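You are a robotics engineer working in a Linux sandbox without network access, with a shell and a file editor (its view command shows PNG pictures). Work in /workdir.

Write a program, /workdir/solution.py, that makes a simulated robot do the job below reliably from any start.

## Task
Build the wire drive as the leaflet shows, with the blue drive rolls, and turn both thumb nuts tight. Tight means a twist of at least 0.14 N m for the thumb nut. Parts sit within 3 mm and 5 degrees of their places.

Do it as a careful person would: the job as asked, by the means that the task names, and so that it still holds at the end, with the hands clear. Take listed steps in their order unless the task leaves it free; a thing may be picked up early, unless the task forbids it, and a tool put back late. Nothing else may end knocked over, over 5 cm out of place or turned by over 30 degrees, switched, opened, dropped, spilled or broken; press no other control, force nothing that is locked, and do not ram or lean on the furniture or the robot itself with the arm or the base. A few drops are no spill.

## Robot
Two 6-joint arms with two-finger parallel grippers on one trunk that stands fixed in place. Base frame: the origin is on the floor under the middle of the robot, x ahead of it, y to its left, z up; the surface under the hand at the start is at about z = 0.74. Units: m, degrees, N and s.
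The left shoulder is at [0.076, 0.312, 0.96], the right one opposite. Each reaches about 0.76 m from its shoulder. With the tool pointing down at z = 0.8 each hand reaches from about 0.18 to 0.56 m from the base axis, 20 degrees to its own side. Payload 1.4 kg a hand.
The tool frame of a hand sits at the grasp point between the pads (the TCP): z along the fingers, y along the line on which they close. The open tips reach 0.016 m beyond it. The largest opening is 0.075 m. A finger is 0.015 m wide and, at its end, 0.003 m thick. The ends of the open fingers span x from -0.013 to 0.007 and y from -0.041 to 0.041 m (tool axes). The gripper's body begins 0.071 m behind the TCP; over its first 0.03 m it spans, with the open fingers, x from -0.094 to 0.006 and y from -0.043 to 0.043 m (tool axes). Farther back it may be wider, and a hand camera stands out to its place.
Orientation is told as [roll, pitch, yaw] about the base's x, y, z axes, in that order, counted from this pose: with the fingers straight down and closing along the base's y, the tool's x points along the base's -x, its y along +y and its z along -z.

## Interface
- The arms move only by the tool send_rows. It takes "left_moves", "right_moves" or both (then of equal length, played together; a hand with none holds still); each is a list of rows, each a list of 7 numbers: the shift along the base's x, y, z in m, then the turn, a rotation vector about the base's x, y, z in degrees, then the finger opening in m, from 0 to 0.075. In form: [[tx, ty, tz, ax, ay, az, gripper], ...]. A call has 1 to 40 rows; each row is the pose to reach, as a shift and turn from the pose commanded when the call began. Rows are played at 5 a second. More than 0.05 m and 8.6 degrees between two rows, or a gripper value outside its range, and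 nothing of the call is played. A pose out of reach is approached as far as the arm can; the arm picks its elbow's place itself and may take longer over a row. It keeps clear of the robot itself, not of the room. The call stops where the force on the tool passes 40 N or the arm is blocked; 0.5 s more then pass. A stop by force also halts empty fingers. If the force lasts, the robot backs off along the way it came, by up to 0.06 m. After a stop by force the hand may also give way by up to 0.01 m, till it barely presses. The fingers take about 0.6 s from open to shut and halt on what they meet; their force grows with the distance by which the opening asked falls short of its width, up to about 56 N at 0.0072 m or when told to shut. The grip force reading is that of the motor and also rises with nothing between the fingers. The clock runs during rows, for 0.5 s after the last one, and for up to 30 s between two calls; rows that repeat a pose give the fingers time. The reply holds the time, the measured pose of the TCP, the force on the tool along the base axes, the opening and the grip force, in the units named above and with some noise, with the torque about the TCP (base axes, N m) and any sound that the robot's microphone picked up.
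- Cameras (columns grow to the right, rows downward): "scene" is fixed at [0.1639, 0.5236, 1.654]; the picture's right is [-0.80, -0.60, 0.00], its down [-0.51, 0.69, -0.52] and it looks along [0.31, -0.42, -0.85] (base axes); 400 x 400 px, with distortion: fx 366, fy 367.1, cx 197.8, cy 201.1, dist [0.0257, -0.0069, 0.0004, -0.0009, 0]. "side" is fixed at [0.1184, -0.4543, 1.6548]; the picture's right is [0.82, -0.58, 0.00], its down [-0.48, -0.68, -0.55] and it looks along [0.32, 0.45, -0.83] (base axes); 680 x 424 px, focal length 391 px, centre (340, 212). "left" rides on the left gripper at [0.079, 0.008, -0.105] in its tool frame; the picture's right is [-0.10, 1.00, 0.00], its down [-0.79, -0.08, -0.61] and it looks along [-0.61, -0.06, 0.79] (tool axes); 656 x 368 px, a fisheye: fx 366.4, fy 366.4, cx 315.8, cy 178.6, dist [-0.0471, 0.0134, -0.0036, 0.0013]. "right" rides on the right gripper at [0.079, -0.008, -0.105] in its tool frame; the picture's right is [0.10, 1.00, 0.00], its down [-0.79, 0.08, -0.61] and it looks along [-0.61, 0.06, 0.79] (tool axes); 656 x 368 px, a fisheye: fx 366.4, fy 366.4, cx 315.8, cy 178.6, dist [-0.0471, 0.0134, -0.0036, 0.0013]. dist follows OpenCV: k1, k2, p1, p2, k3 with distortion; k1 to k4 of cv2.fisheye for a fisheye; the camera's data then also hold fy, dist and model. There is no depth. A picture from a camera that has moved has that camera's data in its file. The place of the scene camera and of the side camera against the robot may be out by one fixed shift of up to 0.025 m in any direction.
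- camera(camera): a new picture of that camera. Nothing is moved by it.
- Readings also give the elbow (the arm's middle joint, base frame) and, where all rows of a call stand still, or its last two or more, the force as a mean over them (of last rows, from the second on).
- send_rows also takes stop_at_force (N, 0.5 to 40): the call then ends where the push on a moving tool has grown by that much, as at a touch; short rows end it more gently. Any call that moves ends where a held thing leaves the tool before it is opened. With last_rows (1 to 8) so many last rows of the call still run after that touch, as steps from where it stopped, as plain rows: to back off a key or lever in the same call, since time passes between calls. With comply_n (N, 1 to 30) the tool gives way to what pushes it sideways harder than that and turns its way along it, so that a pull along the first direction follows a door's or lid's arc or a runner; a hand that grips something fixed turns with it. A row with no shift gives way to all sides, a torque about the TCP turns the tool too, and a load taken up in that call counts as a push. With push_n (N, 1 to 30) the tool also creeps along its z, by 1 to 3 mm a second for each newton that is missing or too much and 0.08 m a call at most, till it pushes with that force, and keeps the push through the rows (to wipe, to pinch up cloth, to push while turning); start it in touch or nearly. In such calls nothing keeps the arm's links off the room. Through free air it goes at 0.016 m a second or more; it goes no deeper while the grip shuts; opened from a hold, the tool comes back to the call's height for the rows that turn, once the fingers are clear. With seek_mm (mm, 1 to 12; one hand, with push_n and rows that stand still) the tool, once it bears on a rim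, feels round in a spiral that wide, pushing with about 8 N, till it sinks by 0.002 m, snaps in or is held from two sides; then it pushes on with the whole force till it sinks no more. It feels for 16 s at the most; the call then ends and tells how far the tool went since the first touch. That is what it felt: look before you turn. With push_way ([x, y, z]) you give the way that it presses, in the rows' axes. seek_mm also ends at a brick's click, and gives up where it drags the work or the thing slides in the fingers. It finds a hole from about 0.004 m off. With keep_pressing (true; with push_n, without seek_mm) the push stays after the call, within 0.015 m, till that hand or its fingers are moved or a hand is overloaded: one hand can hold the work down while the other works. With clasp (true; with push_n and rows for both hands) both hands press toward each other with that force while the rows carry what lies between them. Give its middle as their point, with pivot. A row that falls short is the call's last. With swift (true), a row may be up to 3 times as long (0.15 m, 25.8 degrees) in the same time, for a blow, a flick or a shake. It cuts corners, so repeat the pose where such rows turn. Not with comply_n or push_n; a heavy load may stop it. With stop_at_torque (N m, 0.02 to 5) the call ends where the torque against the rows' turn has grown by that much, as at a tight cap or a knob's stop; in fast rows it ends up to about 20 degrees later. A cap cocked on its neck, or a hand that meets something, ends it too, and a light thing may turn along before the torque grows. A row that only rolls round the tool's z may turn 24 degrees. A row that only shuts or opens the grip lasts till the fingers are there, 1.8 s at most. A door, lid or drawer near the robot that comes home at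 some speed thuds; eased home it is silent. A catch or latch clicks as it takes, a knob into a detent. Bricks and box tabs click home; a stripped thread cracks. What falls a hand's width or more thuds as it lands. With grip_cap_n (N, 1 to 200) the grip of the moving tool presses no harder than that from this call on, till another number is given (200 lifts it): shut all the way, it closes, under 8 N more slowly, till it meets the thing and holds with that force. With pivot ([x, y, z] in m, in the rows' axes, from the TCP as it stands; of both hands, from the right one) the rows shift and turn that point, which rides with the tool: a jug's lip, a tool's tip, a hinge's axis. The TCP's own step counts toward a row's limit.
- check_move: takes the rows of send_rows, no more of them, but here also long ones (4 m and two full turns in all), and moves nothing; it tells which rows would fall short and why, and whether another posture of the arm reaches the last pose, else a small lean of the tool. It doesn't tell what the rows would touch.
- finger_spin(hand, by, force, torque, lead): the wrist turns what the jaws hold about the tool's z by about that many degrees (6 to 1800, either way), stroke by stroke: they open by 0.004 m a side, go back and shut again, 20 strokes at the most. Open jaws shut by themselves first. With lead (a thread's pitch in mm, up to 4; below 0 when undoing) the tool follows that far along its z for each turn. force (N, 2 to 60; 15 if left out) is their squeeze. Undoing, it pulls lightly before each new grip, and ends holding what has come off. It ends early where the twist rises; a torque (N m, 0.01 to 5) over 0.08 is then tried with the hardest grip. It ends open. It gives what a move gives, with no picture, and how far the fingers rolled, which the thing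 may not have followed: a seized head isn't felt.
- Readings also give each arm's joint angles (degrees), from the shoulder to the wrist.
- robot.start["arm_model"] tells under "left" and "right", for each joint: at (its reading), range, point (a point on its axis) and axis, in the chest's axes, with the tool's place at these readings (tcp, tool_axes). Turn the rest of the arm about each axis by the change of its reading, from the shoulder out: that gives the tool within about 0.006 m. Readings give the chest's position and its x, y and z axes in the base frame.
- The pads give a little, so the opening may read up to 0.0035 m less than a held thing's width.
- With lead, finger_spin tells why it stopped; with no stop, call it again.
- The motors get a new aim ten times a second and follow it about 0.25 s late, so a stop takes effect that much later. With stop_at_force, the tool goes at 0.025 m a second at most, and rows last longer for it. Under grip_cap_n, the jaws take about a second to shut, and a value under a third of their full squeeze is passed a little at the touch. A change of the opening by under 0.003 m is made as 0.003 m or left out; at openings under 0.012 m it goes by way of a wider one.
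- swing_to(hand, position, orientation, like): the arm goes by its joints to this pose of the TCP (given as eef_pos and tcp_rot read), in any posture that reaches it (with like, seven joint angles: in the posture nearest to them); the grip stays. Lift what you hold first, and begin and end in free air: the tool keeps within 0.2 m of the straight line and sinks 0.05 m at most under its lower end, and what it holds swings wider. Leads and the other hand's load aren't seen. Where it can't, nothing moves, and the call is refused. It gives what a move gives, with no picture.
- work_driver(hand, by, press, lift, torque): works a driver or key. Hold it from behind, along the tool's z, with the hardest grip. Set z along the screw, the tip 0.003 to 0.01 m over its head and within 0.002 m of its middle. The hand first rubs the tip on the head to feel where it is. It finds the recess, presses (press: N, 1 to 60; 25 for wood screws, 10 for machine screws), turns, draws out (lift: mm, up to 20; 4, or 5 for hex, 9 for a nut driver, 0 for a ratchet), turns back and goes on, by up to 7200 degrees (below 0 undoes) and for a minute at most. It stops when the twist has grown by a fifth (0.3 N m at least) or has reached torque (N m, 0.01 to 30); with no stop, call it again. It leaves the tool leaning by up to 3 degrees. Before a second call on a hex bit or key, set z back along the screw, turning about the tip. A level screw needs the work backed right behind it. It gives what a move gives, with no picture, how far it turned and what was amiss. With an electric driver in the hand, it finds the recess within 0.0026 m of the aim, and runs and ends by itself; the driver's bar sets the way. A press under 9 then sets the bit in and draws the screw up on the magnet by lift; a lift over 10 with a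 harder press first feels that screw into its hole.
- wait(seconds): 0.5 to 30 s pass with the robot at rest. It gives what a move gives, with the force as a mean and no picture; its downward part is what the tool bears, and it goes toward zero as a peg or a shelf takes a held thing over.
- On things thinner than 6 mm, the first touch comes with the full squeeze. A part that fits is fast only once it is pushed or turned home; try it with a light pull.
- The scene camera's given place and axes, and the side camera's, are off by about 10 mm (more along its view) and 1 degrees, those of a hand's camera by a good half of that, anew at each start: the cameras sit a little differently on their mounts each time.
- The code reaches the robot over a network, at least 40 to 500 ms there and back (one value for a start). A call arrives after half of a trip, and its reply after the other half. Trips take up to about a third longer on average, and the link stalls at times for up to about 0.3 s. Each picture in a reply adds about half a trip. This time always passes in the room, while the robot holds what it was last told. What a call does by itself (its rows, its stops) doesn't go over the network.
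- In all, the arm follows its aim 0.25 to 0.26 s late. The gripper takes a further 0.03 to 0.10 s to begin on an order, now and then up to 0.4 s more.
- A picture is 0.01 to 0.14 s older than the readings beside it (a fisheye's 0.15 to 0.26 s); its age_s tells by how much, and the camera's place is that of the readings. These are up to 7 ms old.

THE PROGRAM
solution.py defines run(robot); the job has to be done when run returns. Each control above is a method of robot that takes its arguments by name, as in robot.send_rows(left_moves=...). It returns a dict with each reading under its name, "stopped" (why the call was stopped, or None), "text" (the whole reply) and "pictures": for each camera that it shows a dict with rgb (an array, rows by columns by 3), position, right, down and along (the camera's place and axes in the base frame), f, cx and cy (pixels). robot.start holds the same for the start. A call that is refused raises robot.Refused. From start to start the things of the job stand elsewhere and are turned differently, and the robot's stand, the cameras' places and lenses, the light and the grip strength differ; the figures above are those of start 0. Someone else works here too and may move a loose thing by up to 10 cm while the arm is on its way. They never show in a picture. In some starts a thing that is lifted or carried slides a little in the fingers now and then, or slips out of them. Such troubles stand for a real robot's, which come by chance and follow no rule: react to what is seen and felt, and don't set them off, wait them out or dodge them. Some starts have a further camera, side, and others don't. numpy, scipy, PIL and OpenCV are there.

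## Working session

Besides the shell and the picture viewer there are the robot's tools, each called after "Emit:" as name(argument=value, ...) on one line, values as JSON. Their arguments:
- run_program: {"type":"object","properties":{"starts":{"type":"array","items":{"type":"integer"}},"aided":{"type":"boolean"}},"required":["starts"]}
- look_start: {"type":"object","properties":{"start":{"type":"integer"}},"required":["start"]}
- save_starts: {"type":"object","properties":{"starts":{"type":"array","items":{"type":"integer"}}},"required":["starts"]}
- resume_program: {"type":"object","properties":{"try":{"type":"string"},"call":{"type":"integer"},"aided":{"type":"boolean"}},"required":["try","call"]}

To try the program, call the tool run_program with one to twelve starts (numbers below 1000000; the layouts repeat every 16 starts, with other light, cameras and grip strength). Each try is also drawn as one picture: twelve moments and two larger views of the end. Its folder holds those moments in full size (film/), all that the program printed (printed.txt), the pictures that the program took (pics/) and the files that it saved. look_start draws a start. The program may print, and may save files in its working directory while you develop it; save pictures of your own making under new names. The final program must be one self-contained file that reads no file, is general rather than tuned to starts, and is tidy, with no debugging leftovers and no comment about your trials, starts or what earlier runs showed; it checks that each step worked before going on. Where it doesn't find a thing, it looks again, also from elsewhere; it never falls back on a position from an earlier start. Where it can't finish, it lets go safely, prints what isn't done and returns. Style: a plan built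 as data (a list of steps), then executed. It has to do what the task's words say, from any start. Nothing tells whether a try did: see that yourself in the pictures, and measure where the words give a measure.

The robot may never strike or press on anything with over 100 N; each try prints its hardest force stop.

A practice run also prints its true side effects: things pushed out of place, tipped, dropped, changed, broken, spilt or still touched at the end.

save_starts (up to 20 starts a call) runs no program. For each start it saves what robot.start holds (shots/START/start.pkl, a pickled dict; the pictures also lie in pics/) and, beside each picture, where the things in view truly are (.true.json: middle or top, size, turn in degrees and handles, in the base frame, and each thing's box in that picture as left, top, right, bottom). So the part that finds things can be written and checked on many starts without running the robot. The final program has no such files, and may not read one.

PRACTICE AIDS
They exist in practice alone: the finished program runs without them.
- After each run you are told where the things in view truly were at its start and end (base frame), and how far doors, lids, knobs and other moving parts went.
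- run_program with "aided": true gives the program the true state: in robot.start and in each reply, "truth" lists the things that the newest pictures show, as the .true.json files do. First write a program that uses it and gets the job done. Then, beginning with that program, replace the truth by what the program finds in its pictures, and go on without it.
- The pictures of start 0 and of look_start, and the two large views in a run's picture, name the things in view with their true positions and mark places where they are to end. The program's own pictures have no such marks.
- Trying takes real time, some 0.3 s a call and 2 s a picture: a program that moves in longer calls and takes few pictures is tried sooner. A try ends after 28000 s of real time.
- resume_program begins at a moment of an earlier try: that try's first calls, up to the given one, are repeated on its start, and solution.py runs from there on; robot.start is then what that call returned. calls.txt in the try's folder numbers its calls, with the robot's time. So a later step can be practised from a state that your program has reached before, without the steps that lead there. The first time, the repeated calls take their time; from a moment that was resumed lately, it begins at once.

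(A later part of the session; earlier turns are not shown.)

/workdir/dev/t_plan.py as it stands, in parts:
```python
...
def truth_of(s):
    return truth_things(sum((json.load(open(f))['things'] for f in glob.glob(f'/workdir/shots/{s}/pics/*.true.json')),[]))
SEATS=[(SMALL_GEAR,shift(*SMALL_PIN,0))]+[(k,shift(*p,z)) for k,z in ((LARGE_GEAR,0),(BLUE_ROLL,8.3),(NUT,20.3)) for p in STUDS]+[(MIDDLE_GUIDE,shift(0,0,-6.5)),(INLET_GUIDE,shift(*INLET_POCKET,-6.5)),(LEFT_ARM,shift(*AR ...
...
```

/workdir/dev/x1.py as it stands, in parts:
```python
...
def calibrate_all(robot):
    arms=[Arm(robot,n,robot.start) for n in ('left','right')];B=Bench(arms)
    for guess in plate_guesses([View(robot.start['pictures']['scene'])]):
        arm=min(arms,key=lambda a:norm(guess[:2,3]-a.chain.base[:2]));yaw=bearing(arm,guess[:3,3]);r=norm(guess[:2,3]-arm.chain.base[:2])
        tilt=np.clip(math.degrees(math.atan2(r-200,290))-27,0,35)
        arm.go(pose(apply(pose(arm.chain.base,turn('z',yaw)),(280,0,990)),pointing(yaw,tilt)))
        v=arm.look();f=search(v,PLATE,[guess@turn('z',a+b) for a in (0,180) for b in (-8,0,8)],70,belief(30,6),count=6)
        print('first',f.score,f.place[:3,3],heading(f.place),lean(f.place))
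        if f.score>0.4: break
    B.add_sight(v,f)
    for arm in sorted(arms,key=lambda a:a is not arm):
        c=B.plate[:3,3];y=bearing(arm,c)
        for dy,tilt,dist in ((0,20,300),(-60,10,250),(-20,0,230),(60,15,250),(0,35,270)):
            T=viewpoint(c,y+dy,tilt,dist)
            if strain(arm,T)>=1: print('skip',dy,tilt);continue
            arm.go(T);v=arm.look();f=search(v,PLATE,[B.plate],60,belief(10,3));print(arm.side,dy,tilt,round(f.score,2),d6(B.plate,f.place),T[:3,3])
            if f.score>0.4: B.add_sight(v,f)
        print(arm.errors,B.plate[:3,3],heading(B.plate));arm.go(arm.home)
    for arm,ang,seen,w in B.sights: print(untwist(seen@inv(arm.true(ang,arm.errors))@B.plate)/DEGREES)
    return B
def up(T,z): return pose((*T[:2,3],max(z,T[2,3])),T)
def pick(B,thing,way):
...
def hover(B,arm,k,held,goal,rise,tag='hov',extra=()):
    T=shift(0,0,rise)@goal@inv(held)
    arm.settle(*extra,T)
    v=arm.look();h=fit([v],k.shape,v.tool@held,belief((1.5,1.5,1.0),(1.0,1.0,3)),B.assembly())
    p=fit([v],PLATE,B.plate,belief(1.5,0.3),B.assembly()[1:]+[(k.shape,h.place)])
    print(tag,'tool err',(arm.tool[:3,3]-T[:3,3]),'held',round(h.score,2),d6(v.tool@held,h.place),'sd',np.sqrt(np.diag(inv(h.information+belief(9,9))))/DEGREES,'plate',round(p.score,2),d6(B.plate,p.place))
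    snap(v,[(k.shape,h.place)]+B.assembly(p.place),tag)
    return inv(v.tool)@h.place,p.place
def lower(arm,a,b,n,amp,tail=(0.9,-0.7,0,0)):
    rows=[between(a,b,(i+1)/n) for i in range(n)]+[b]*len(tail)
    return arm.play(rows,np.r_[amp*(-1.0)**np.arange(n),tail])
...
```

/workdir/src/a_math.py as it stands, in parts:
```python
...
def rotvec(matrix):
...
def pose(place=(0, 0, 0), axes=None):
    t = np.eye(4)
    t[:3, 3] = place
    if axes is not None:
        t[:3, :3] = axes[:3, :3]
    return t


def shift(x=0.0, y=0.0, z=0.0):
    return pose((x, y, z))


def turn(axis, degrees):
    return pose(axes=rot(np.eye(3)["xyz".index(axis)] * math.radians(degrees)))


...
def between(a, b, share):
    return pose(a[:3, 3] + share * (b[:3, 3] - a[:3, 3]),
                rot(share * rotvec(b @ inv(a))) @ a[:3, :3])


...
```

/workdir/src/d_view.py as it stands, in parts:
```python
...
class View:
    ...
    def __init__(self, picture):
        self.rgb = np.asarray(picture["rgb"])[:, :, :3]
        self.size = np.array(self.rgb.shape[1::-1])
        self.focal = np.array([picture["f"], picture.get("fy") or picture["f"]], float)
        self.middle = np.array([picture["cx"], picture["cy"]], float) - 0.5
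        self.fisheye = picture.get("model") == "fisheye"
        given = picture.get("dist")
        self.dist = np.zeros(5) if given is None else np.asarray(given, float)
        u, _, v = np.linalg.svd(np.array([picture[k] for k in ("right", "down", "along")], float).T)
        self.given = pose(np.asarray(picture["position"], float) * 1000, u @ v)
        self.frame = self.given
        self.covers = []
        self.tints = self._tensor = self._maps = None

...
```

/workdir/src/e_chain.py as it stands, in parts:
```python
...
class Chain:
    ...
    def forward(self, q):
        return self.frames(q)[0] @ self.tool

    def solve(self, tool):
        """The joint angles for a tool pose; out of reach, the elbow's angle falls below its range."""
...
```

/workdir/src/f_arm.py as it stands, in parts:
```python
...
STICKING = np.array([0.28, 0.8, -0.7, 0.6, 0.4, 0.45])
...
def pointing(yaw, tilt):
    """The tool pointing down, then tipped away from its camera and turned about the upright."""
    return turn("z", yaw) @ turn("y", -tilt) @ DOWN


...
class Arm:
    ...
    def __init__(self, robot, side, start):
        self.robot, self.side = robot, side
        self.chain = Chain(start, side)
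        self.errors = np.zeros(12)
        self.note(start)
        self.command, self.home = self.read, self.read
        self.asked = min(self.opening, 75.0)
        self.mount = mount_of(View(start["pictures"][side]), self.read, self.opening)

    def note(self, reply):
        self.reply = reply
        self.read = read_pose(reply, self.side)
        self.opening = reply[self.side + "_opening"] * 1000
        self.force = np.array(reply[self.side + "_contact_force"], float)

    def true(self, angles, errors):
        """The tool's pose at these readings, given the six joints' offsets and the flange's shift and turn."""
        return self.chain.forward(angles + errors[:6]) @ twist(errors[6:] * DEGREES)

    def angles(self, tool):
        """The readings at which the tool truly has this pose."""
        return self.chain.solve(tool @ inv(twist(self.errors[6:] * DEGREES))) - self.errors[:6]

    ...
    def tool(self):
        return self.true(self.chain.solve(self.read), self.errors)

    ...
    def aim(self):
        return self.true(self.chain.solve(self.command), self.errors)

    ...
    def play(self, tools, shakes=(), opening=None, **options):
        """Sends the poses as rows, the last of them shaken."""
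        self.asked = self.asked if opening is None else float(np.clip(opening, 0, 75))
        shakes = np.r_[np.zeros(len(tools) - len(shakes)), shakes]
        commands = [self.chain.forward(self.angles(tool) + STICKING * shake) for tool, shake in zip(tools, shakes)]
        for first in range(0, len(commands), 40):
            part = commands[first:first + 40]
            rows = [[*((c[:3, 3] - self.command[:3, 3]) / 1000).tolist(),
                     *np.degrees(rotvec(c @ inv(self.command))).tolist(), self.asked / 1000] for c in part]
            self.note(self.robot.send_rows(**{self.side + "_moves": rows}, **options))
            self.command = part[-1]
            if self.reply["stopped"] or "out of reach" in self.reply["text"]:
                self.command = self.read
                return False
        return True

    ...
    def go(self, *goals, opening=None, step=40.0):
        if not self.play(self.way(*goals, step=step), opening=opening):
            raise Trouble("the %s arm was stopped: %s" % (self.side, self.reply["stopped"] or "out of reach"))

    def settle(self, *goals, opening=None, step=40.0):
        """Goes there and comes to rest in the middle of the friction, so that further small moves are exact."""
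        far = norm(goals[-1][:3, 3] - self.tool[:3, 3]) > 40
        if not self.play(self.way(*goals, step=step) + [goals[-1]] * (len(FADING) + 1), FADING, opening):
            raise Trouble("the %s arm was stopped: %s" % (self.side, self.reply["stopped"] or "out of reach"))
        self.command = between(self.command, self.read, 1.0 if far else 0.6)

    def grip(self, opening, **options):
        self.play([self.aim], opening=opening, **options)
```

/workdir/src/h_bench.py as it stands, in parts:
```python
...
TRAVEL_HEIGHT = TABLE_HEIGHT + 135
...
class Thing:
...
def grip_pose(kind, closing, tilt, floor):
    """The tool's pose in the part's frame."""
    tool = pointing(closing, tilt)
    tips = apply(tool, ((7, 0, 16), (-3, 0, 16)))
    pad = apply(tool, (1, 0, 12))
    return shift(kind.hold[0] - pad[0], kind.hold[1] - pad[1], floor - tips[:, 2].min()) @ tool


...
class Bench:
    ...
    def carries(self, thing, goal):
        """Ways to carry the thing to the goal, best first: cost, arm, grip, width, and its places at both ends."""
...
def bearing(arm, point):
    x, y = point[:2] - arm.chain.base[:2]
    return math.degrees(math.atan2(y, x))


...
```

```bash
cd /workdir; python3 - <<'EOF'
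p='src/f_arm.py';s=open(p).read()
s=s.replace('''        self.errors = np.zeros(12)
''','''        self.errors = np.zeros(12)
        self.sag = np.array([0, -0.2, -0.12, 0, 0, 0])
''')
s=s.replace("return self.true(self.chain.solve(self.command), self.errors)","return self.true(self.chain.solve(self.command) - self.sag, self.errors)")
s=s.replace('''        commands = [self.chain.forward(self.angles(tool) + STICKING * shake) for tool, shake in zip(tools, shakes)]
''','''        sticking = STICKING * (1, max(0.8, norm(tools[-1][:2, 3] - self.chain.base[:2]) / 380), 1, 1, 1, 1)
        commands = [self.chain.forward(self.angles(tool) + self.sag + sticking * shake) for tool, shake in zip(tools, shakes)]
''')
s=s.replace('''        far = norm(goals[-1][:3, 3] - self.tool[:3, 3]) > 40
''','').replace('''        self.command = between(self.command, self.read, 1.0 if far else 0.6)
''','''        self.sag += 0.3 * np.clip(self.chain.solve(self.command) - self.chain.solve(self.read) - self.sag, -0.4, 0.4)
''')
open(p,'w').write(s)
p='src/h_bench.py';s=open(p).read()
s=s.replace("((7, 0, 16), (-3, 0, 16))","((7, 0, 18.3), (-3, 0, 18.3))")
open(p,'w').write(s)
EOF
cat > solution.py <<'EOF'
import sys; sys.path.insert(0,'/workdir/dev')
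from x1 import *
def peck(arm,T,entry,rho,amp=1.4,phase=0):
    zs=np.r_[5,3.5,np.linspace(2,-5,12),-7,-9,-11,-11,-11,-11];n=len(zs)
    a=phase+np.arange(n)*2*math.pi/10;r=np.r_[0,rho/2,np.full(12,rho),rho/2,np.zeros(5)]
    arm.play([shift(ri*math.cos(ai),ri*math.sin(ai),entry+z)@T for ri,ai,z in zip(r,a,zs)],np.r_[amp*(-1.0)**np.arange(n-4),0.9,-0.7,0,0])
@logged
def run(robot):
    B=calibrate_all(robot);B.loose=truth_of(1)
    for (k,seat),entry in zip(SEATS[:2],(14.5,20)):
        w,th=min(((w[0],t) for t in B.loose if t.kind is k for w in [B.carries(t,B.plate@seat)] if w),key=lambda x:x[0][0]);arm=w[1]
        held,goal=pick(B,th,w);seat=inv(B.plate)@goal;T=goal@inv(held)
        held,plate=hover(B,arm,k,held,goal,38,extra=(up(arm.aim,TRAVEL_HEIGHT),up(T,TRAVEL_HEIGHT)))
        held,plate=hover(B,arm,k,held,plate@seat,entry+8 if k is SMALL_GEAR else 35)
        R=turn('z',bearing(arm,T[:3,3]));T=plate@seat@inv(held)
        def err(): return R[:3,:3].T@((arm.tool@held)[:3,3]-(plate@seat)[:3,3])
        for rho in (0,1.5):
          for off in [(0,0)]*3+[(r*x,r*y) for r in (1,2) for x,y in ((1,0),(0,1),(-1,0),(0,-1))]:
            O=pose(R[:3,:3]@(*off,0))
            arm.settle(shift(0,0,entry+7)@O@T,step=6);e0=err()
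            peck(arm,O@T,entry,rho);e1=err()
            print('TRY',k.name,rho,off,'hover',e0,'end',e1,'IN' if e1[2]<entry-4 else '--',arm.force,flush=True)
        arm.settle(shift(0,0,entry+7)@T,step=6)
        held,plate=hover(B,arm,k,held,plate@seat,entry+8);T=plate@seat@inv(held)
        for rho in (0,1.5,2.5,1.5):
            peck(arm,T,entry,rho)
            if err()[2]<entry-4: break
        arm.settle(shift(0,0,4)@T,step=3);print('centre',err());arm.settle(shift(0,0,4)@T,step=3);print('centre',err())
        lower(arm,arm.aim,shift(0,0,-6)@T,6,1.4);print('seat',err(),arm.force)
        arm.grip(w[3]+8);arm.go(shift(0,0,35)@arm.aim);B.fitted.append(Thing(k,seat))
EOF
```

```text
(no output)
```

Emit:
run_program(starts=[1,17])

```text
start 1: the program ran to its end; ended at 529 s after 140 calls; force stops 0; side effects: none; picture: runs/015_start1/film.png
truly, at the start (base frame, m): small gear middle [0.353, 0.11, 0.749], turned -75.0 degrees; large gear middle [0.493, 0.162, 0.75], turned -62.0 degrees; drive roll middle [0.557, -0.055, 0.746], turned -105.0 degrees; left-hand pressure arm middle [0.543, 0.388, 0.761], turned -70.0 degrees; tensioner middle [0.622, -0.127, 0.752], turned -85.0 degrees; large gear middle [0.333, 0.271, 0.75], turned -79.0 degrees; drive roll middle [0.531, -0.315, 0.746], turned -105.0 degrees; right-hand pressure arm middle [0.599, 0.252, 0.761], turned -116.0 degrees; tensioner middle [0.644, -0.227, 0.752], turned -98.0 degrees; middle wire guide middle [0.529, 0.22, 0.757], turned -75.0 degrees; inlet guide middle [0.49, 0.236, 0.757], turned -96.0 degrees; thumb nut middle [0.465, -0.158, 0.747], turned -84.0 degrees; thumb nut middle [0.458, -0.293, 0.747], turned -90.0 degrees; drive roll middle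 [0.463, -0.215, 0.746], turned -90.0 degrees
truly, at the end (base frame, m): small gear middle [0.47, 0.05, 0.799], turned -90.0 degrees; large gear middle [0.493, 0.162, 0.75], turned -62.0 degrees; drive roll middle [0.557, -0.055, 0.746], turned -105.0 degrees; left-hand pressure arm middle [0.543, 0.388, 0.761], turned -70.0 degrees; tensioner middle [0.622, -0.127, 0.752], turned -85.0 degrees; large gear middle [0.483, 0.081, 0.8], turned -105.0 degrees; drive roll middle [0.531, -0.315, 0.746], turned -105.0 degrees; right-hand pressure arm middle [0.599, 0.252, 0.761], turned -116.0 degrees; tensioner middle [0.644, -0.227, 0.752], turned -98.0 degrees; middle wire guide middle [0.529, 0.22, 0.757], turned -75.0 degrees; inlet guide middle [0.49, 0.236, 0.757], turned -96.0 degrees; thumb nut middle [0.465, -0.158, 0.747], turned -84.0 degrees; thumb nut middle [0.458, -0.293, 0.747], turned -90.0 degrees; drive roll middle [0.538, -0.14, 0.746], turned -90.0 degrees; leaflet middle [0.784, 0.14, 0.873], turned -98.0 degrees; drive roll middle [0.463, -0.215, 0.746], turned -90.0 degrees

start 17: the program ran to its end; ended at 471 s after 140 calls; force stops 0; side effects: none; picture: runs/015_start17/film.png
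truly, at the start (base frame, m): small gear middle [0.353, 0.11, 0.749], turned -75.0 degrees; large gear middle [0.493, 0.162, 0.75], turned -62.0 degrees; drive roll middle [0.557, -0.055, 0.746], turned -105.0 degrees; left-hand pressure arm middle [0.543, 0.388, 0.761], turned -70.0 degrees; tensioner middle [0.622, -0.127, 0.752], turned -85.0 degrees; large gear middle [0.333, 0.271, 0.75], turned -79.0 degrees; drive roll middle [0.531, -0.315, 0.746], turned -105.0 degrees; right-hand pressure arm middle [0.599, 0.252, 0.761], turned -116.0 degrees; tensioner middle [0.644, -0.227, 0.752], turned -98.0 degrees; middle wire guide middle [0.529, 0.22, 0.757], turned -75.0 degrees; inlet guide middle [0.49, 0.236, 0.757], turned -96.0 degrees; thumb nut middle [0.465, -0.158, 0.747], turned -84.0 degrees; thumb nut middle [0.458, -0.293, 0.747], turned -90.0 degrees; drive roll middle [0.463, -0.215, 0.746], turned -90.0 degrees
truly, at the end (base frame, m): small gear middle [0.47, 0.05, 0.799], turned -90.0 degrees; large gear middle [0.493, 0.162, 0.75], turned -62.0 degrees; drive roll middle [0.557, -0.055, 0.746], turned -105.0 degrees; left-hand pressure arm middle [0.543, 0.388, 0.761], turned -70.0 degrees; tensioner middle [0.622, -0.127, 0.752], turned -85.0 degrees; large gear middle [0.483, 0.081, 0.8], turned -104.0 degrees; drive roll middle [0.531, -0.315, 0.746], turned -105.0 degrees; right-hand pressure arm middle [0.599, 0.252, 0.761], turned -116.0 degrees; tensioner middle [0.644, -0.227, 0.752], turned -98.0 degrees; middle wire guide middle [0.529, 0.22, 0.757], turned -75.0 degrees; inlet guide middle [0.49, 0.236, 0.757], turned -96.0 degrees; thumb nut middle [0.465, -0.158, 0.747], turned -84.0 degrees; thumb nut middle [0.458, -0.293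, 0.747], turned -90.0 degrees; drive roll middle [0.538, -0.14, 0.746], turned -90.0 degrees; leaflet middle [0.784, 0.14, 0.873], turned -98.0 degrees; drive roll middle [0.463, -0.215, 0.746], turned -90.0 degrees
```

```bash
cd /workdir; for r in $(ls -d runs/* | tail -2); do cat $r/out.txt | sed 's/ sd \[[^]]*\]//; s/  */ /g' | grep -v '^\[\|^left\|^right\|^skip'; done
```

```text
first 0.5150293224039039 [501.68 40.24 792.31] -89.0620631680957 2.63920773523788
seen small gear 0.55 [-3.67 -4.87 -2.75 -1.59 1.56 14.46]
at grasp [-0.72 -0.18 0.36 -0.09 -0.1 0.12]
again 0.55 [ 0.45 0.01 0.02 0.03 -0.07 0.1 ]
closed 16.299999999999997 56.2 [-0.76 -0.05 0.37 -0.09 -0.1 0.12]
hov tool err [-0.64 0.31 -2.06] held 0.53 [ 0.48 0.16 -0.42 0.29 -0.5 -0.41] plate 0.61 [ 1.32 -0.39 0.14 0.24 -0.06 -0.08]
hov tool err [ 0.15 0.19 -1.84] held 0.5 [ 0.33 0.21 -0.29 0.21 -0.41 0.12] plate 0.63 [ 1.05 -0.31 0.53 0.19 -0.15 -0.03]
TRY small gear 0 (0, 0) hover [-1.66 -0.04 20.49] end [0.61 0.01 4.85] IN [ 0.3 -1.2 -0.2]
TRY small gear 0 (0, 0) hover [-1.54 -0.15 17. ] end [ 3.36 0.42 13.01] -- [ 1.4 -0.8 3.4]
TRY small gear 0 (0, 0) hover [ 0.18 0.28 21.77] end [1.37 0.6 9.24] IN [ 0.6 -0.7 -0.7]
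TRY small gear 0 (1, 0) hover [ 0.8 0.22 21.35] end [ 3.5 -0.38 13.32] -- [ 2. -0.3 2.4]
TRY small gear 0 (0, 1) hover [-0.11 1.57 22.76] end [ 2.72 1.32 12.84] -- [-1.2 0.8 2.3]
TRY small gear 0 (-1, 0) hover [-2.85 -0.62 18.89] end [ 3.29 0.62 13. ] -- [ 0. -0.1 2.5]
TRY small gear 0 (0, -1) hover [-0.22 -0.84 22.45] end [ 3.69 -0.82 13.2 ] -- [ 2.6 -1.1 3.2]
TRY small gear 0 (2, 0) hover [ 1.28 -0.12 20.56] end [ 5.47 0.28 13.11] -- [ 1.6 -0.2 2. ]
TRY small gear 0 (0, 2) hover [ 1.62 2.44 24.63] end [ 2.51 2.4 12.93] -- [-1.1 0.1 1.5]
TRY small gear 0 (-2, 0) hover [-2.95 0.18 18.9 ] end [ 0.55 -0.37 7.94] IN [ 0.7 -0.9 0.1]
TRY small gear 0 (0, -2) hover [ 0.76 -2.17 22.74] end [ 1.14 -0.66 11.86] -- [-0.7 0.2 0.6]
TRY small gear 1.5 (0, 0) hover [ 0.85 0.53 22.36] end [ 3.29 0.07 12.8 ] -- [-1.3 0.8 2.1]
TRY small gear 1.5 (0, 0) hover [-0.21 -0.11 21.46] end [ 2.97 0.89 12.82] -- [ 0.4 -0.3 1.6]
TRY small gear 1.5 (0, 0) hover [-1.43 -0.12 18.99] end [ 3.51 0.09 13. ] -- [ 2.1 -1.1 4.4]
TRY small gear 1.5 (1, 0) hover [ 1.55 0.39 21.44] end [ 3.55 0.29 13.01] -- [-0.3 0.7 2.3]
TRY small gear 1.5 (0, 1) hover [ 1.29 1.21 23.05] end [ 3.26 0.86 13.2 ] -- [ 1.7 -2.1 3. ]
TRY small gear 1.5 (-1, 0) hover [-1.74 -0.45 19.86] end [ 0.4 -0.51 8.93] IN [-0.4 0.8 -1.6]
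TRY small gear 1.5 (0, -1) hover [-0.26 -0.83 22.86] end [ 3.38 -0.76 13.01] -- [ 0.9 -1.7 3.2]
TRY small gear 1.5 (2, 0) hover [ 2.54 -0.68 21.66] end [ 1.13 -0.41 6.64] IN [-0.6 0.8 -0.2]
TRY small gear 1.5 (0, 2) hover [-0.18 2.16 20.37] end [ 3.49 2.72 12.92] -- [ 0.4 -0.5 3. ]
TRY small gear 1.5 (-2, 0) hover [-2.07 -0.44 23.96] end [0.51 0.11 6.92] IN [ 0.8 -0.3 -0.1]
TRY small gear 1.5 (0, -2) hover [-1.58 -1.13 18.48] end [ 2.26 -1.85 13.02] -- [-1.4 -0.4 1.2]
hov tool err [ 1.11 -0.2 -0.05] held 0.53 [ 0.32 0.17 -0.22 0.21 -0.34 0.42] plate 0.63 [ 1.03 -0.31 0.34 0.19 -0.11 0.01]
centre [ 1.12 -0.87 2.67]
centre [0.89 0.18 5.37]
seat [ 1.04 0.08 -1.54] [-0.8 -0.3 0.4]
seen large gear 0.55 [-5.54 -6.15 -0.72 -1.4 1.55 9.07]
at grasp [-1.17 -0.28 -0.82 0.04 -0.24 0.12]
again 0.54 [ 0.52 -0.29 -0.52 0.05 -0.07 -0.27]
closed 20.400000000000002 55.9 [-1.3 -0.56 -0.9 0.04 -0.24 0.12]
hov tool err [-1.22 1.15 -3.46] held 0.49 [ 0.09 0.57 -0.43 0.73 -0.38 0.18] plate 0.62 [0.31 0.32 0.36 0.07 0.02 0.04]
hov tool err [-1.23 0.76 -1.57] held 0.47 [ 0.17 0.23 -0.17 0.44 -0.21 -0.01] plate 0.63 [ 1.29 -0.3 0.19 0.1 0.07 -0.07]
TRY large gear 0 (0, 0) hover [-1.5 -0.28 25.35] end [-0.49 -0.26 10.85] IN [-1. 0.6 -1.5]
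TRY large gear 0 (0, 0) hover [-1.24 0.26 24.27] end [-0.62 0.09 12.05] IN [-0.7 0.8 -1.8]
TRY large gear 0 (0, 0) hover [-1.41 -0.05 25.37] end [-0.2 -0.04 13.64] IN [-1.7 0.9 -1.6]
TRY large gear 0 (1, 0) hover [ 0.32 0.62 26.84] end [-0.09 0.57 12.75] IN [ 1.4 -0.1 -0.2]
TRY large gear 0 (0, 1) hover [ 0.53 0.6 26.31] end [-0.44 0.65 13.53] IN [-0.8 0.9 -2.1]
TRY large gear 0 (-1, 0) hover [-0.58 -0.05 30.51] end [-0.3 0.08 11.63] IN [-0.8 0.3 -1. ]
TRY large gear 0 (0, -1) hover [ 0.67 -0.88 27.64] end [-0.2 0.59 13.76] IN [-1. 1.3 -0.3]
TRY large gear 0 (2, 0) hover [ 1.4 0.46 26.25] end [-0.31 0.17 12.46] IN [ 0.9 -0.1 0.1]
TRY large gear 0 (0, 2) hover [-0.42 1.28 27.15] end [ 0.07 1.03 11.31] IN [ 0.3 0. -1.1]
TRY large gear 0 (-2, 0) hover [-0.52 0.27 27.52] end [-0.31 0.7 11.42] IN [ 2.5 -1. -0.5]
TRY large gear 0 (0, -2) hover [ 0.67 -0.87 27.53] end [-0.82 -1.04 11.16] IN [ 0.5 -0.1 -1.1]
TRY large gear 1.5 (0, 0) hover [-0.14 0.21 25.82] end [-0.52 -0.37 12.53] IN [-1.1 1.1 -1.1]
TRY large gear 1.5 (0, 0) hover [-0.17 -1.2 24.64] end [-0.2 0.43 14.53] IN [-0.7 0.1 -1.1]
TRY large gear 1.5 (0, 0) hover [ 0.35 0.88 26.81] end [-0.8 -0.28 11.74] IN [-1.2 0.8 -1.4]
TRY large gear 1.5 (1, 0) hover [ 0.57 -0.04 27.94] end [-0.17 0. 12.45] IN [ 0.7 -0.8 -1.2]
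TRY large gear 1.5 (0, 1) hover [-0.03 0.61 28.13] end [-0.48 0.46 14.02] IN [-1.3 1.3 -0.6]
TRY large gear 1.5 (-1, 0) hover [-1.39 0.43 23.84] end [-0.96 -0.23 13.24] IN [-0.5 1.2 -1.6]
TRY large gear 1.5 (0, -1) hover [ 0.99 -0.93 28.11] end [-0.45 -0.16 10.27] IN [-1.1 -0.3 -0.9]
TRY large gear 1.5 (2, 0) hover [ 0.72 -0.27 26.05] end [-0.34 0.18 14.07] IN [ 0.3 1.1 -0.8]
TRY large gear 1.5 (0, 2) hover [-0.15 1.67 28.33] end [-0.24 0.89 12.42] IN [ 0.8 -0.9 -0.6]
TRY large gear 1.5 (-2, 0) hover [-1.79 0.05 26.85] end [-0.46 -0.55 12.91] IN [ 0.9 -0.3 -0.8]
TRY large gear 1.5 (0, -2) hover [ 1.65 -1.5 29.1 ] end [-0.22 -0.59 13.87] IN [-0.2 1.1 -1. ]
hov tool err [-0.11 -0.51 0.22] held 0.52 [ 0.13 0.24 -0.24 0.24 -0.07 0.14] plate 0.64 [ 0.56 -0.05 -0.03 0.12 0.08 0.02]
centre [-0.34 -0.76 2.95]
centre [-0.27 0.03 2.24]
seat [-0.19 0.08 0.45] [-1.5 0.6 0. ]
first 0.5560308061914757 [504.1 39.42 795.26] -88.76103585439832 2.9120689936739232
seen small gear 0.55 [-4.98 -5.51 -2.88 -1.72 2.25 14.79]
at grasp [ 0.38 0.07 -0.73 0.06 0.09 0.14]
again 0.54 [ 0.25 0.76 0.04 0.02 -0.05 -0.11]
closed 16.2 56.1 [ 0.3 0.34 -0.73 -0.04 0.09 0.14]
hov tool err [ 0.23 1.18 -3.29] held 0.5 [ 0.43 -0.12 -0.18 0.27 -0.24 -0.33] plate 0.65 [ 1.22 -0.33 0.23 0.14 -0.13 0.01]
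hov tool err [-0.83 1.28 -2.88] held 0.49 [ 0.18 0.01 -0.13 0.07 -0.22 0.36] plate 0.66 [ 1.02 -0.3 0.28 0.11 -0.16 0.05]
TRY small gear 0 (0, 0) hover [-0.25 -0.63 20.1 ] end [ 3.72 0.22 13.37] -- [ 0. -0.2 3.8]
TRY small gear 0 (0, 0) hover [ 0.43 1.86 20.32] end [ 0.96 -1.49 9. ] IN [ 1.6 -1.2 -0.1]
TRY small gear 0 (0, 0) hover [-0.12 0.16 21.6 ] end [ 0.58 -0.63 5.51] IN [0.1 0.4 0.3]
TRY small gear 0 (1, 0) hover [ 2.6 -0.71 26.06] end [-0.03 -0.41 3.43] IN [-0.9 -0.4 -0.4]
TRY small gear 0 (0, 1) hover [-1.13 0.27 18.51] end [ 0.44 -0.62 9.1 ] IN [-0.8 0.5 -0.2]
TRY small gear 0 (-1, 0) hover [-0.5 -0.63 21.5 ] end [-0.1 -0.22 5.61] IN [-0.3 0. -0.2]
TRY small gear 0 (0, -1) hover [-0.42 -1. 20.81] end [ 0.43 -0.59 8.11] IN [-0.1 0.2 -0.4]
TRY small gear 0 (2, 0) hover [ 1.25 -1.46 20.8 ] end [ 5.29 0.12 13.58] -- [-0.5 -0.2 1. ]
TRY small gear 0 (0, 2) hover [ 0.4 1.66 20.79] end [ 2.97 2.43 13.67] -- [0. 0.7 1.6]
TRY small gear 0 (-2, 0) hover [-1.87 0.18 22.58] end [-0.13 0.07 8.08] IN [-2.8 2.1 -0.4]
TRY small gear 0 (0, -2) hover [ 0.23 -1.14 22. ] end [ 3.05 -2.03 13.47] -- [0.3 0.2 3.1]
TRY small gear 1.5 (0, 0) hover [-0.1 0.71 23.6 ] end [ 0.57 -0.49 5.51] IN [ 0.2 0. -0.1]
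TRY small gear 1.5 (0, 0) hover [ 1.18 0.04 21.11] end [ 0.24 -0.63 8.01] IN [-1.1 0. 0.5]
TRY small gear 1.5 (0, 0) hover [ 0.71 -0.84 23.99] end [ 2.82 0.62 13.47] -- [1.1 0.1 3.1]
TRY small gear 1.5 (1, 0) hover [ 0.54 0.72 20.39] end [ 0.68 -0.59 4.33] IN [-0.5 0.2 0.1]
TRY small gear 1.5 (0, 1) hover [ 0.76 0.8 21.69] end [ 0.24 -0.33 5.41] IN [-0.8 -0.1 -0.1]
TRY small gear 1.5 (-1, 0) hover [-3.71 -0.26 16.64] end [-0.09 0.05 5.5 ] IN [-0.9 0.1 0.1]
TRY small gear 1.5 (0, -1) hover [ 0.92 -2.04 21.68] end [ 2.64 -0.65 13.69] -- [-0.3 0.2 2.5]
TRY small gear 1.5 (2, 0) hover [ 3.14 1.8 23.89] end [ 4.09 -0.07 13.58] -- [0. 1. 2.7]
TRY small gear 1.5 (0, 2) hover [-1.09 2.17 20.22] end [ 3.77 1.89 13.38] -- [ 1.2 -0.6 4.3]
TRY small gear 1.5 (-2, 0) hover [-1.43 0.19 21.99] end [-0.21 -0.99 7.98] IN [0. 0.9 0. ]
TRY small gear 1.5 (0, -2) hover [-1.79 -2.74 17.63] end [ 4.15 -0.91 13.58] -- [-1.3 0.2 2.1]
hov tool err [-0.06 0.17 0.91] held 0.47 [ 0.13 0.06 -0.11 0.03 -0.21 0.24] plate 0.65 [ 1.93 -0.77 0.08 0.23 -0.06 -0.07]
centre [0.61 0.53 4.71]
centre [0.07 0.03 4.91]
seat [ 0.31 0.44 -0.97] [ 0.1 -1. -0.2]
seen large gear 0.56 [-6.03 -7.31 -0.71 -1.79 1.89 9.21]
at grasp [-2.32 0.62 -0.7 -0.12 -0.35 0.04]
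again 0.6 [ 0.18 0.08 -0.71 0. 0.11 -0.25]
closed 20.6 56.0 [-2.36 -0.27 -0.47 0.07 -0.36 0.04]
hov tool err [-1.56 0.39 -4.78] held 0.41 [ 0.2 0.47 -0.64 0.68 -0.12 -0.01] plate 0.63 [ 0.86 0.07 -0.11 0.06 -0.02 -0.01]
hov tool err [-1.01 0.67 -1.99] held 0.41 [ 0.15 0.23 -0.22 0.44 -0.3 0.01] plate 0.62 [-0.1 0.38 -0.4 0. 0.03 0.03]
TRY large gear 0 (0, 0) hover [ 0.07 -0.3 27.62] end [-0.69 -0.28 7.61] IN [ 1.4 -1.1 -0.9]
TRY large gear 0 (0, 0) hover [-1.29 0.48 24.64] end [ 0.05 -0.62 12.14] IN [ 1.1 -1.1 -1.2]
TRY large gear 0 (0, 0) hover [-0.49 -0.08 26.34] end [-0.13 -0.46 13.21] IN [-0.1 -0.1 -0.9]
TRY large gear 0 (1, 0) hover [-0.08 0.59 23.15] end [-0.22 -0.22 13.82] IN [-0.3 0.1 -1.1]
TRY large gear 0 (0, 1) hover [-0.28 0.48 26.22] end [-0.17 0.25 15.09] IN [-0.2 0.2 -2.4]
TRY large gear 0 (-1, 0) hover [-1.61 -0.13 27.92] end [-0.41 -0.46 13.07] IN [-1.8 1. -1.4]
TRY large gear 0 (0, -1) hover [-0.15 -0.84 27.89] end [ 0.04 -1.17 9.86] IN [ 1.6 -0.7 -0.2]
TRY large gear 0 (2, 0) hover [ 0.9 0.76 25.72] end [ 0.23 -0.9 12.25] IN [-0.8 0.5 -1.7]
TRY large gear 0 (0, 2) hover [ 0.4 1.31 27.7 ] end [-0.38 -0.04 12.39] IN [-2.7 0.8 -1.7]
TRY large gear 0 (-2, 0) hover [-0.78 -0.07 28.6 ] end [-0.26 -0.49 13.66] IN [ 0.3 0.1 -1.2]
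TRY large gear 0 (0, -2) hover [-0.07 -2.17 28.28] end [-0.23 -1.08 10.26] IN [ 1. -0.2 -1.6]
TRY large gear 1.5 (0, 0) hover [-0.7 0.42 24.35] end [ 0.05 -0.66 12.51] IN [-0.4 0.5 -2.1]
TRY large gear 1.5 (0, 0) hover [ 0.77 -0.12 25.49] end [-0.3 -1.08 9.03] IN [ 0.8 -1.7 -0.8]
TRY large gear 1.5 (0, 0) hover [ 2.87 -0.07 29.86] end [ 3.56 0.93 28.76] -- [0. 0. 4.7]
TRY large gear 1.5 (1, 0) hover [-0.59 0.16 25.85] end [-0.04 -0.94 12.62] IN [-1.2 0.4 -1. ]
TRY large gear 1.5 (0, 1) hover [ 0.54 1.3 28.18] end [-0.07 -0.51 15.19] IN [-1.8 0.1 -1.4]
TRY large gear 1.5 (-1, 0) hover [-1.41 -0.13 25.23] end [-0.72 -0.54 12.79] IN [0.9 0.4 0. ]
TRY large gear 1.5 (0, -1) hover [ 0.91 -1.43 27.31] end [-0.54 -0.76 12.6 ] IN [-1.5 0.6 -1.6]
TRY large gear 1.5 (2, 0) hover [ 2.68 0.25 29.88] end [ 6.03 -0.12 28.85] -- [ 1.4 -1. 7. ]
TRY large gear 1.5 (0, 2) hover [ 0.36 1.35 28.18] end [-0.5 0.34 15.45] IN [-1.9 0.2 -1.2]
TRY large gear 1.5 (-2, 0) hover [-1.57 0.25 24.8 ] end [-0.55 -0.45 12.2 ] IN [-1.6 0.8 -1.7]
TRY large gear 1.5 (0, -2) hover [-1.54 -0.07 25.17] end [-0.29 -1.09 13.63] IN [ 1. -1. -0.6]
hov tool err [ 0.33 -0.23 0.18] held 0.45 [ 0.22 0.17 0.07 0.68 -0.72 -0.26] plate 0.62 [ 0.08 0.31 0.25 0.03 -0.05 0.07]
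centre [-0.26 -0.47 6.02]
centre [-0.64 -0.28 4.93]
seat [-0.41 0.16 0.63] [-0.8 0.3 1. ]
```

```bash
cd /workdir; cat > solution.py <<'EOF'
import sys; sys.path.insert(0,'/workdir/dev')
from x1 import *
@logged
def run(robot):
    A=Arm(robot,'left',robot.start);c=A.chain
    def send(qs):
        cs=[c.forward(q) for q in qs]
        rows=[[*((x[:3,3]-A.command[:3,3])/1000).tolist(),*np.degrees(rotvec(x@inv(A.command))).tolist(),0.03] for x in cs]
        A.note(robot.send_rows(left_moves=rows));A.command=cs[-1]
    alt=lambda a:np.array(a)*(-1.0)**np.arange(len(a))
    F=alt([2.2,2,1.8,1.6,1.4,1.2,1,.8]);S=np.array([0.28,0.8,-0.7,0.6,0.4,0.45])
    pats={'old':np.outer(F,S),'j2lo':np.outer(F,S*[1,.7,1,1,1,1]),'j23lo':np.outer(F,S*[1,.7,.7,1,1,1]),'same':np.outer(F,S*[1,1,-1,-1,1,1]),'samelo':np.outer(F,S*[1,.7,-.7,-1,1,1]),
      'long':np.outer(alt(np.linspace(2,.6,14)),S),'flat':np.outer(alt([1.3]*6+[1,.8]),S),'w':np.outer(F,S*[1,.7,.7,1.6,1.5,1]),'slow':np.outer(np.repeat(alt([1.5,1.2,.95,.7,.5]),2),S),
      'tri':np.outer([2,0,-1.7,0,1.4,0,-1.1,0,.8],S)}
    G=[pose((480,80,840),pointing(-40,16)),pose((620,280,830),pointing(0,24))][int(robot.start['pictures']['scene']['position'][1]>0)]
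    A.go(shift(0,0,40)@G,G);q=c.solve(G);R=turn('z',bearing(A,G[:3,3]))[:3,:3];print(G[:3,3])
    for name,P in pats.items():
        E=[]
        for k in range(10):
            o=c.solve(shift(0,(-1)**(k//2)*5,14*(-1)**k)@G)
            send([o]*3+[(o+q)/2,q]+[q+p for p in P]+[q]*2);E.append(R.T@(A.read[:3,3]-G[:3,3]))
        E=np.array(E);print('%-7s'%name,'mean',E.mean(0),'sd',E.std(0,ddof=1),'from above',E[::2].mean(0),'sd',E[::2].std(0,ddof=1),'below',E[1::2].mean(0),'side memory',(E[[0,1,4,5,8,9],1].mean()-E[[2,3,6,7],1].mean()).round(2))
EOF
```

```text
(no output)
```

Emit:
run_program(starts=[0,1])

```text
start 0: the program ran to its end; ended at 386 s after 101 calls; force stops 0; side effects: none; picture: runs/016_start0/film.png
truly, at the start (base frame, m): small gear middle [0.492, 0.259, 0.749], turned -71.0 degrees; large gear middle [0.382, 0.245, 0.75], turned -94.0 degrees; drive roll middle [0.382, -0.064, 0.746], turned -88.0 degrees; left-hand pressure arm middle [0.602, 0.403, 0.761], turned -100.0 degrees; tensioner middle [0.645, -0.115, 0.752], turned -62.0 degrees; large gear middle [0.388, 0.327, 0.75], turned -85.0 degrees; drive roll middle [0.545, -0.284, 0.746], turned -97.0 degrees; right-hand pressure arm middle [0.599, 0.164, 0.761], turned -109.0 degrees; tensioner middle [0.648, -0.207, 0.752], turned -124.0 degrees; middle wire guide middle [0.459, 0.176, 0.757], turned -99.0 degrees; inlet guide middle [0.442, 0.282, 0.757], turned -114.0 degrees; thumb nut middle [0.452, -0.096, 0.747], turned -64.0 degrees; thumb nut middle [0.408, -0.29, 0.747], turned -110.0 degrees; drive roll middle [0.463, -0.215, 0.746], turned -90.0 degrees
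truly, at the end (base frame, m): small gear middle [0.492, 0.259, 0.749], turned -71.0 degrees; large gear middle [0.382, 0.245, 0.75], turned -94.0 degrees; drive roll middle [0.382, -0.064, 0.746], turned -88.0 degrees; left-hand pressure arm middle [0.602, 0.403, 0.761], turned -100.0 degrees; tensioner middle [0.645, -0.115, 0.752], turned -62.0 degrees; large gear middle [0.388, 0.327, 0.75], turned -85.0 degrees; drive roll middle [0.545, -0.284, 0.746], turned -97.0 degrees; right-hand pressure arm middle [0.599, 0.164, 0.761], turned -109.0 degrees; tensioner middle [0.648, -0.207, 0.752], turned -124.0 degrees; middle wire guide middle [0.459, 0.176, 0.757], turned -99.0 degrees; inlet guide middle [0.442, 0.282, 0.757], turned -114.0 degrees; thumb nut middle [0.452, -0.096, 0.747], turned -64.0 degrees; thumb nut middle [0.408, -0.29, 0.747], turned -110.0 degrees; leaflet middle [0.819, 0.09, 0.873], turned -92.0 degrees; drive roll middle [0.463, -0.215, 0.746], turned -90.0 degrees; drive roll middle [0.538, -0.14, 0.746], turned -90.0 degrees

start 1: the program ran to its end; ended at 419 s after 101 calls; force stops 0; side effects: none; picture: runs/016_start1/film.png
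truly, at the start (base frame, m): small gear middle [0.353, 0.11, 0.749], turned -75.0 degrees; large gear middle [0.493, 0.162, 0.75], turned -62.0 degrees; drive roll middle [0.557, -0.055, 0.746], turned -105.0 degrees; left-hand pressure arm middle [0.543, 0.388, 0.761], turned -70.0 degrees; tensioner middle [0.622, -0.127, 0.752], turned -85.0 degrees; large gear middle [0.333, 0.271, 0.75], turned -79.0 degrees; drive roll middle [0.531, -0.315, 0.746], turned -105.0 degrees; right-hand pressure arm middle [0.599, 0.252, 0.761], turned -116.0 degrees; tensioner middle [0.644, -0.227, 0.752], turned -98.0 degrees; middle wire guide middle [0.529, 0.22, 0.757], turned -75.0 degrees; inlet guide middle [0.49, 0.236, 0.757], turned -96.0 degrees; thumb nut middle [0.465, -0.158, 0.747], turned -84.0 degrees; thumb nut middle [0.458, -0.293, 0.747], turned -90.0 degrees; drive roll middle [0.463, -0.215, 0.746], turned -90.0 degrees
truly, at the end (base frame, m): small gear middle [0.353, 0.11, 0.749], turned -75.0 degrees; large gear middle [0.493, 0.162, 0.75], turned -62.0 degrees; drive roll middle [0.557, -0.055, 0.746], turned -105.0 degrees; left-hand pressure arm middle [0.543, 0.388, 0.761], turned -70.0 degrees; tensioner middle [0.622, -0.127, 0.752], turned -85.0 degrees; large gear middle [0.333, 0.271, 0.75], turned -79.0 degrees; drive roll middle [0.531, -0.315, 0.746], turned -105.0 degrees; right-hand pressure arm middle [0.599, 0.252, 0.761], turned -116.0 degrees; tensioner middle [0.644, -0.227, 0.752], turned -98.0 degrees; middle wire guide middle [0.529, 0.22, 0.757], turned -75.0 degrees; inlet guide middle [0.49, 0.236, 0.757], turned -96.0 degrees; thumb nut middle [0.465, -0.158, 0.747], turned -84.0 degrees; thumb nut middle [0.458,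 -0.293, 0.747], turned -90.0 degrees; drive roll middle [0.538, -0.14, 0.746], turned -90.0 degrees; leaflet middle [0.784, 0.14, 0.873], turned -98.0 degrees; drive roll middle [0.463, -0.215, 0.746], turned -90.0 degrees
```

```bash
cd /workdir; for r in $(ls -d runs/* | tail -2); do cat $r/out.txt | sed 's/  */ /g'; done
```

```text
[620. 280. 830.]
old mean [-1.79 0.49 -3.23] sd [1.17 0.77 2.63] from above [-1.45 0.37 -2.92] sd [1.09 0.75 3.6 ] below [-2.12 0.6 -3.54] side memory 0.25
j2lo mean [-1.07 0.21 -3.62] sd [1.23 0.63 2.31] from above [-0.86 -0.01 -2.94] sd [1.49 0.62 2.52] below [-1.28 0.43 -4.3 ] side memory 0.02
j23lo mean [-0.63 0.42 -1.79] sd [0.96 0.87 1.75] from above [-0.17 0.79 -1.12] sd [0.95 0.49 1.17] below [-1.08 0.04 -2.46] side memory -0.02
same mean [-1.21 0.3 -2.47] sd [2.18 1.09 3.3 ] from above [-1.5 -0.15 -4.36] sd [1.8 0.67 2.87] below [-0.93 0.75 -0.58] side memory 0.66
samelo mean [-0.82 0.56 -2.04] sd [1.28 0.56 3.17] from above [-0.52 0.5 -1.2 ] sd [0.96 0.57 2.61] below [-1.12 0.62 -2.88] side memory 0.86
long mean [-1. 0.32 -1.95] sd [0.84 0.54 2.57] from above [-0.81 0.25 -1.84] sd [0.91 0.69 2.53] below [-1.19 0.4 -2.06] side memory 0.16
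flat mean [-0.87 0.34 -1.68] sd [1. 0.43 2.03] from above [-1.44 0.49 -2.58] sd [0.48 0.4 1.46] below [-0.31 0.19 -0.78] side memory 0.68
w mean [-0.13 -0.24 -1.56] sd [1.27 0.81 2.41] from above [-0.1 -0.44 -1.2 ] sd [0.77 1.1 1.95] below [-0.16 -0.05 -1.92] side memory -0.36
slow mean [-0.85 -0.01 -3.05] sd [1.17 0.81 2.67] from above [ 0.18 0.11 -1.06] sd [0.55 0.64 2.01] below [-1.88 -0.13 -5.04] side memory -0.38
tri mean [-0.34 0.05 -1.13] sd [1.41 0.58 2.9 ] from above [-0.81 -0.19 -1.9 ] sd [1.85 0.73 4. ] below [ 0.13 0.28 -0.36] side memory 0.31
[480. 80. 840.]
old mean [-0.93 -0. -2.36] sd [0.83 0.37 0.73] from above [-0.82 0.18 -2.22] sd [0.62 0.41 0.68] below [-1.05 -0.19 -2.5 ] side memory -0.13
j2lo mean [-0.77 -0.1 -1.75] sd [0.48 0.23 0.79] from above [-0.87 -0.1 -1.66] sd [0.67 0.16 1.02] below [-0.67 -0.1 -1.84] side memory 0.04
j23lo mean [-0.09 0.03 -0.23] sd [0.81 0.24 1.85] from above [0.46 0.11 0.9 ] sd [0.34 0.29 0.48] below [-0.65 -0.05 -1.36] side memory 0.13
same mean [-1.01 0.03 -1.89] sd [0.38 0.47 0.78] from above [-0.8 0.06 -1.94] sd [0.36 0.56 0.74] below [-1.23 0.01 -1.84] side memory 0.13
samelo mean [-1.17 -0.09 -1.31] sd [1.01 0.29 1.1 ] from above [-1.23 -0.06 -1.6 ] sd [0.56 0.31 0.99] below [-1.11 -0.13 -1.02] side memory -0.33
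long mean [-1.15 -0.08 -1.83] sd [0.6 0.26 0.59] from above [-0.76 -0.1 -1.56] sd [0.49 0.3 0.58] below [-1.55 -0.06 -2.1 ] side memory -0.15
flat mean [-0.98 0.05 -1.99] sd [0.74 0.41 1.69] from above [-0.58 -0.01 -1.14] sd [0.69 0.58 1.18] below [-1.39 0.11 -2.84] side memory 0.32
w mean [-0.38 -0.07 -1.59] sd [0.91 0.37 1.45] from above [ 0.03 -0.1 -0.82] sd [1.01 0.45 0.88] below [-0.79 -0.05 -2.36] side memory -0.09
slow mean [-1.11 0.06 -1.99] sd [0.76 0.42 1.3 ] from above [-1.25 -0.02 -1.74] sd [0.7 0.56 1.68] below [-0.96 0.15 -2.24] side memory 0.5
tri mean [-1.15 -0. -2.58] sd [0.48 0.39 0.86] from above [-1.07 -0.02 -2.44] sd [0.52 0.46 1.15] below [-1.23 0.01 -2.72] side memory 0.32
```

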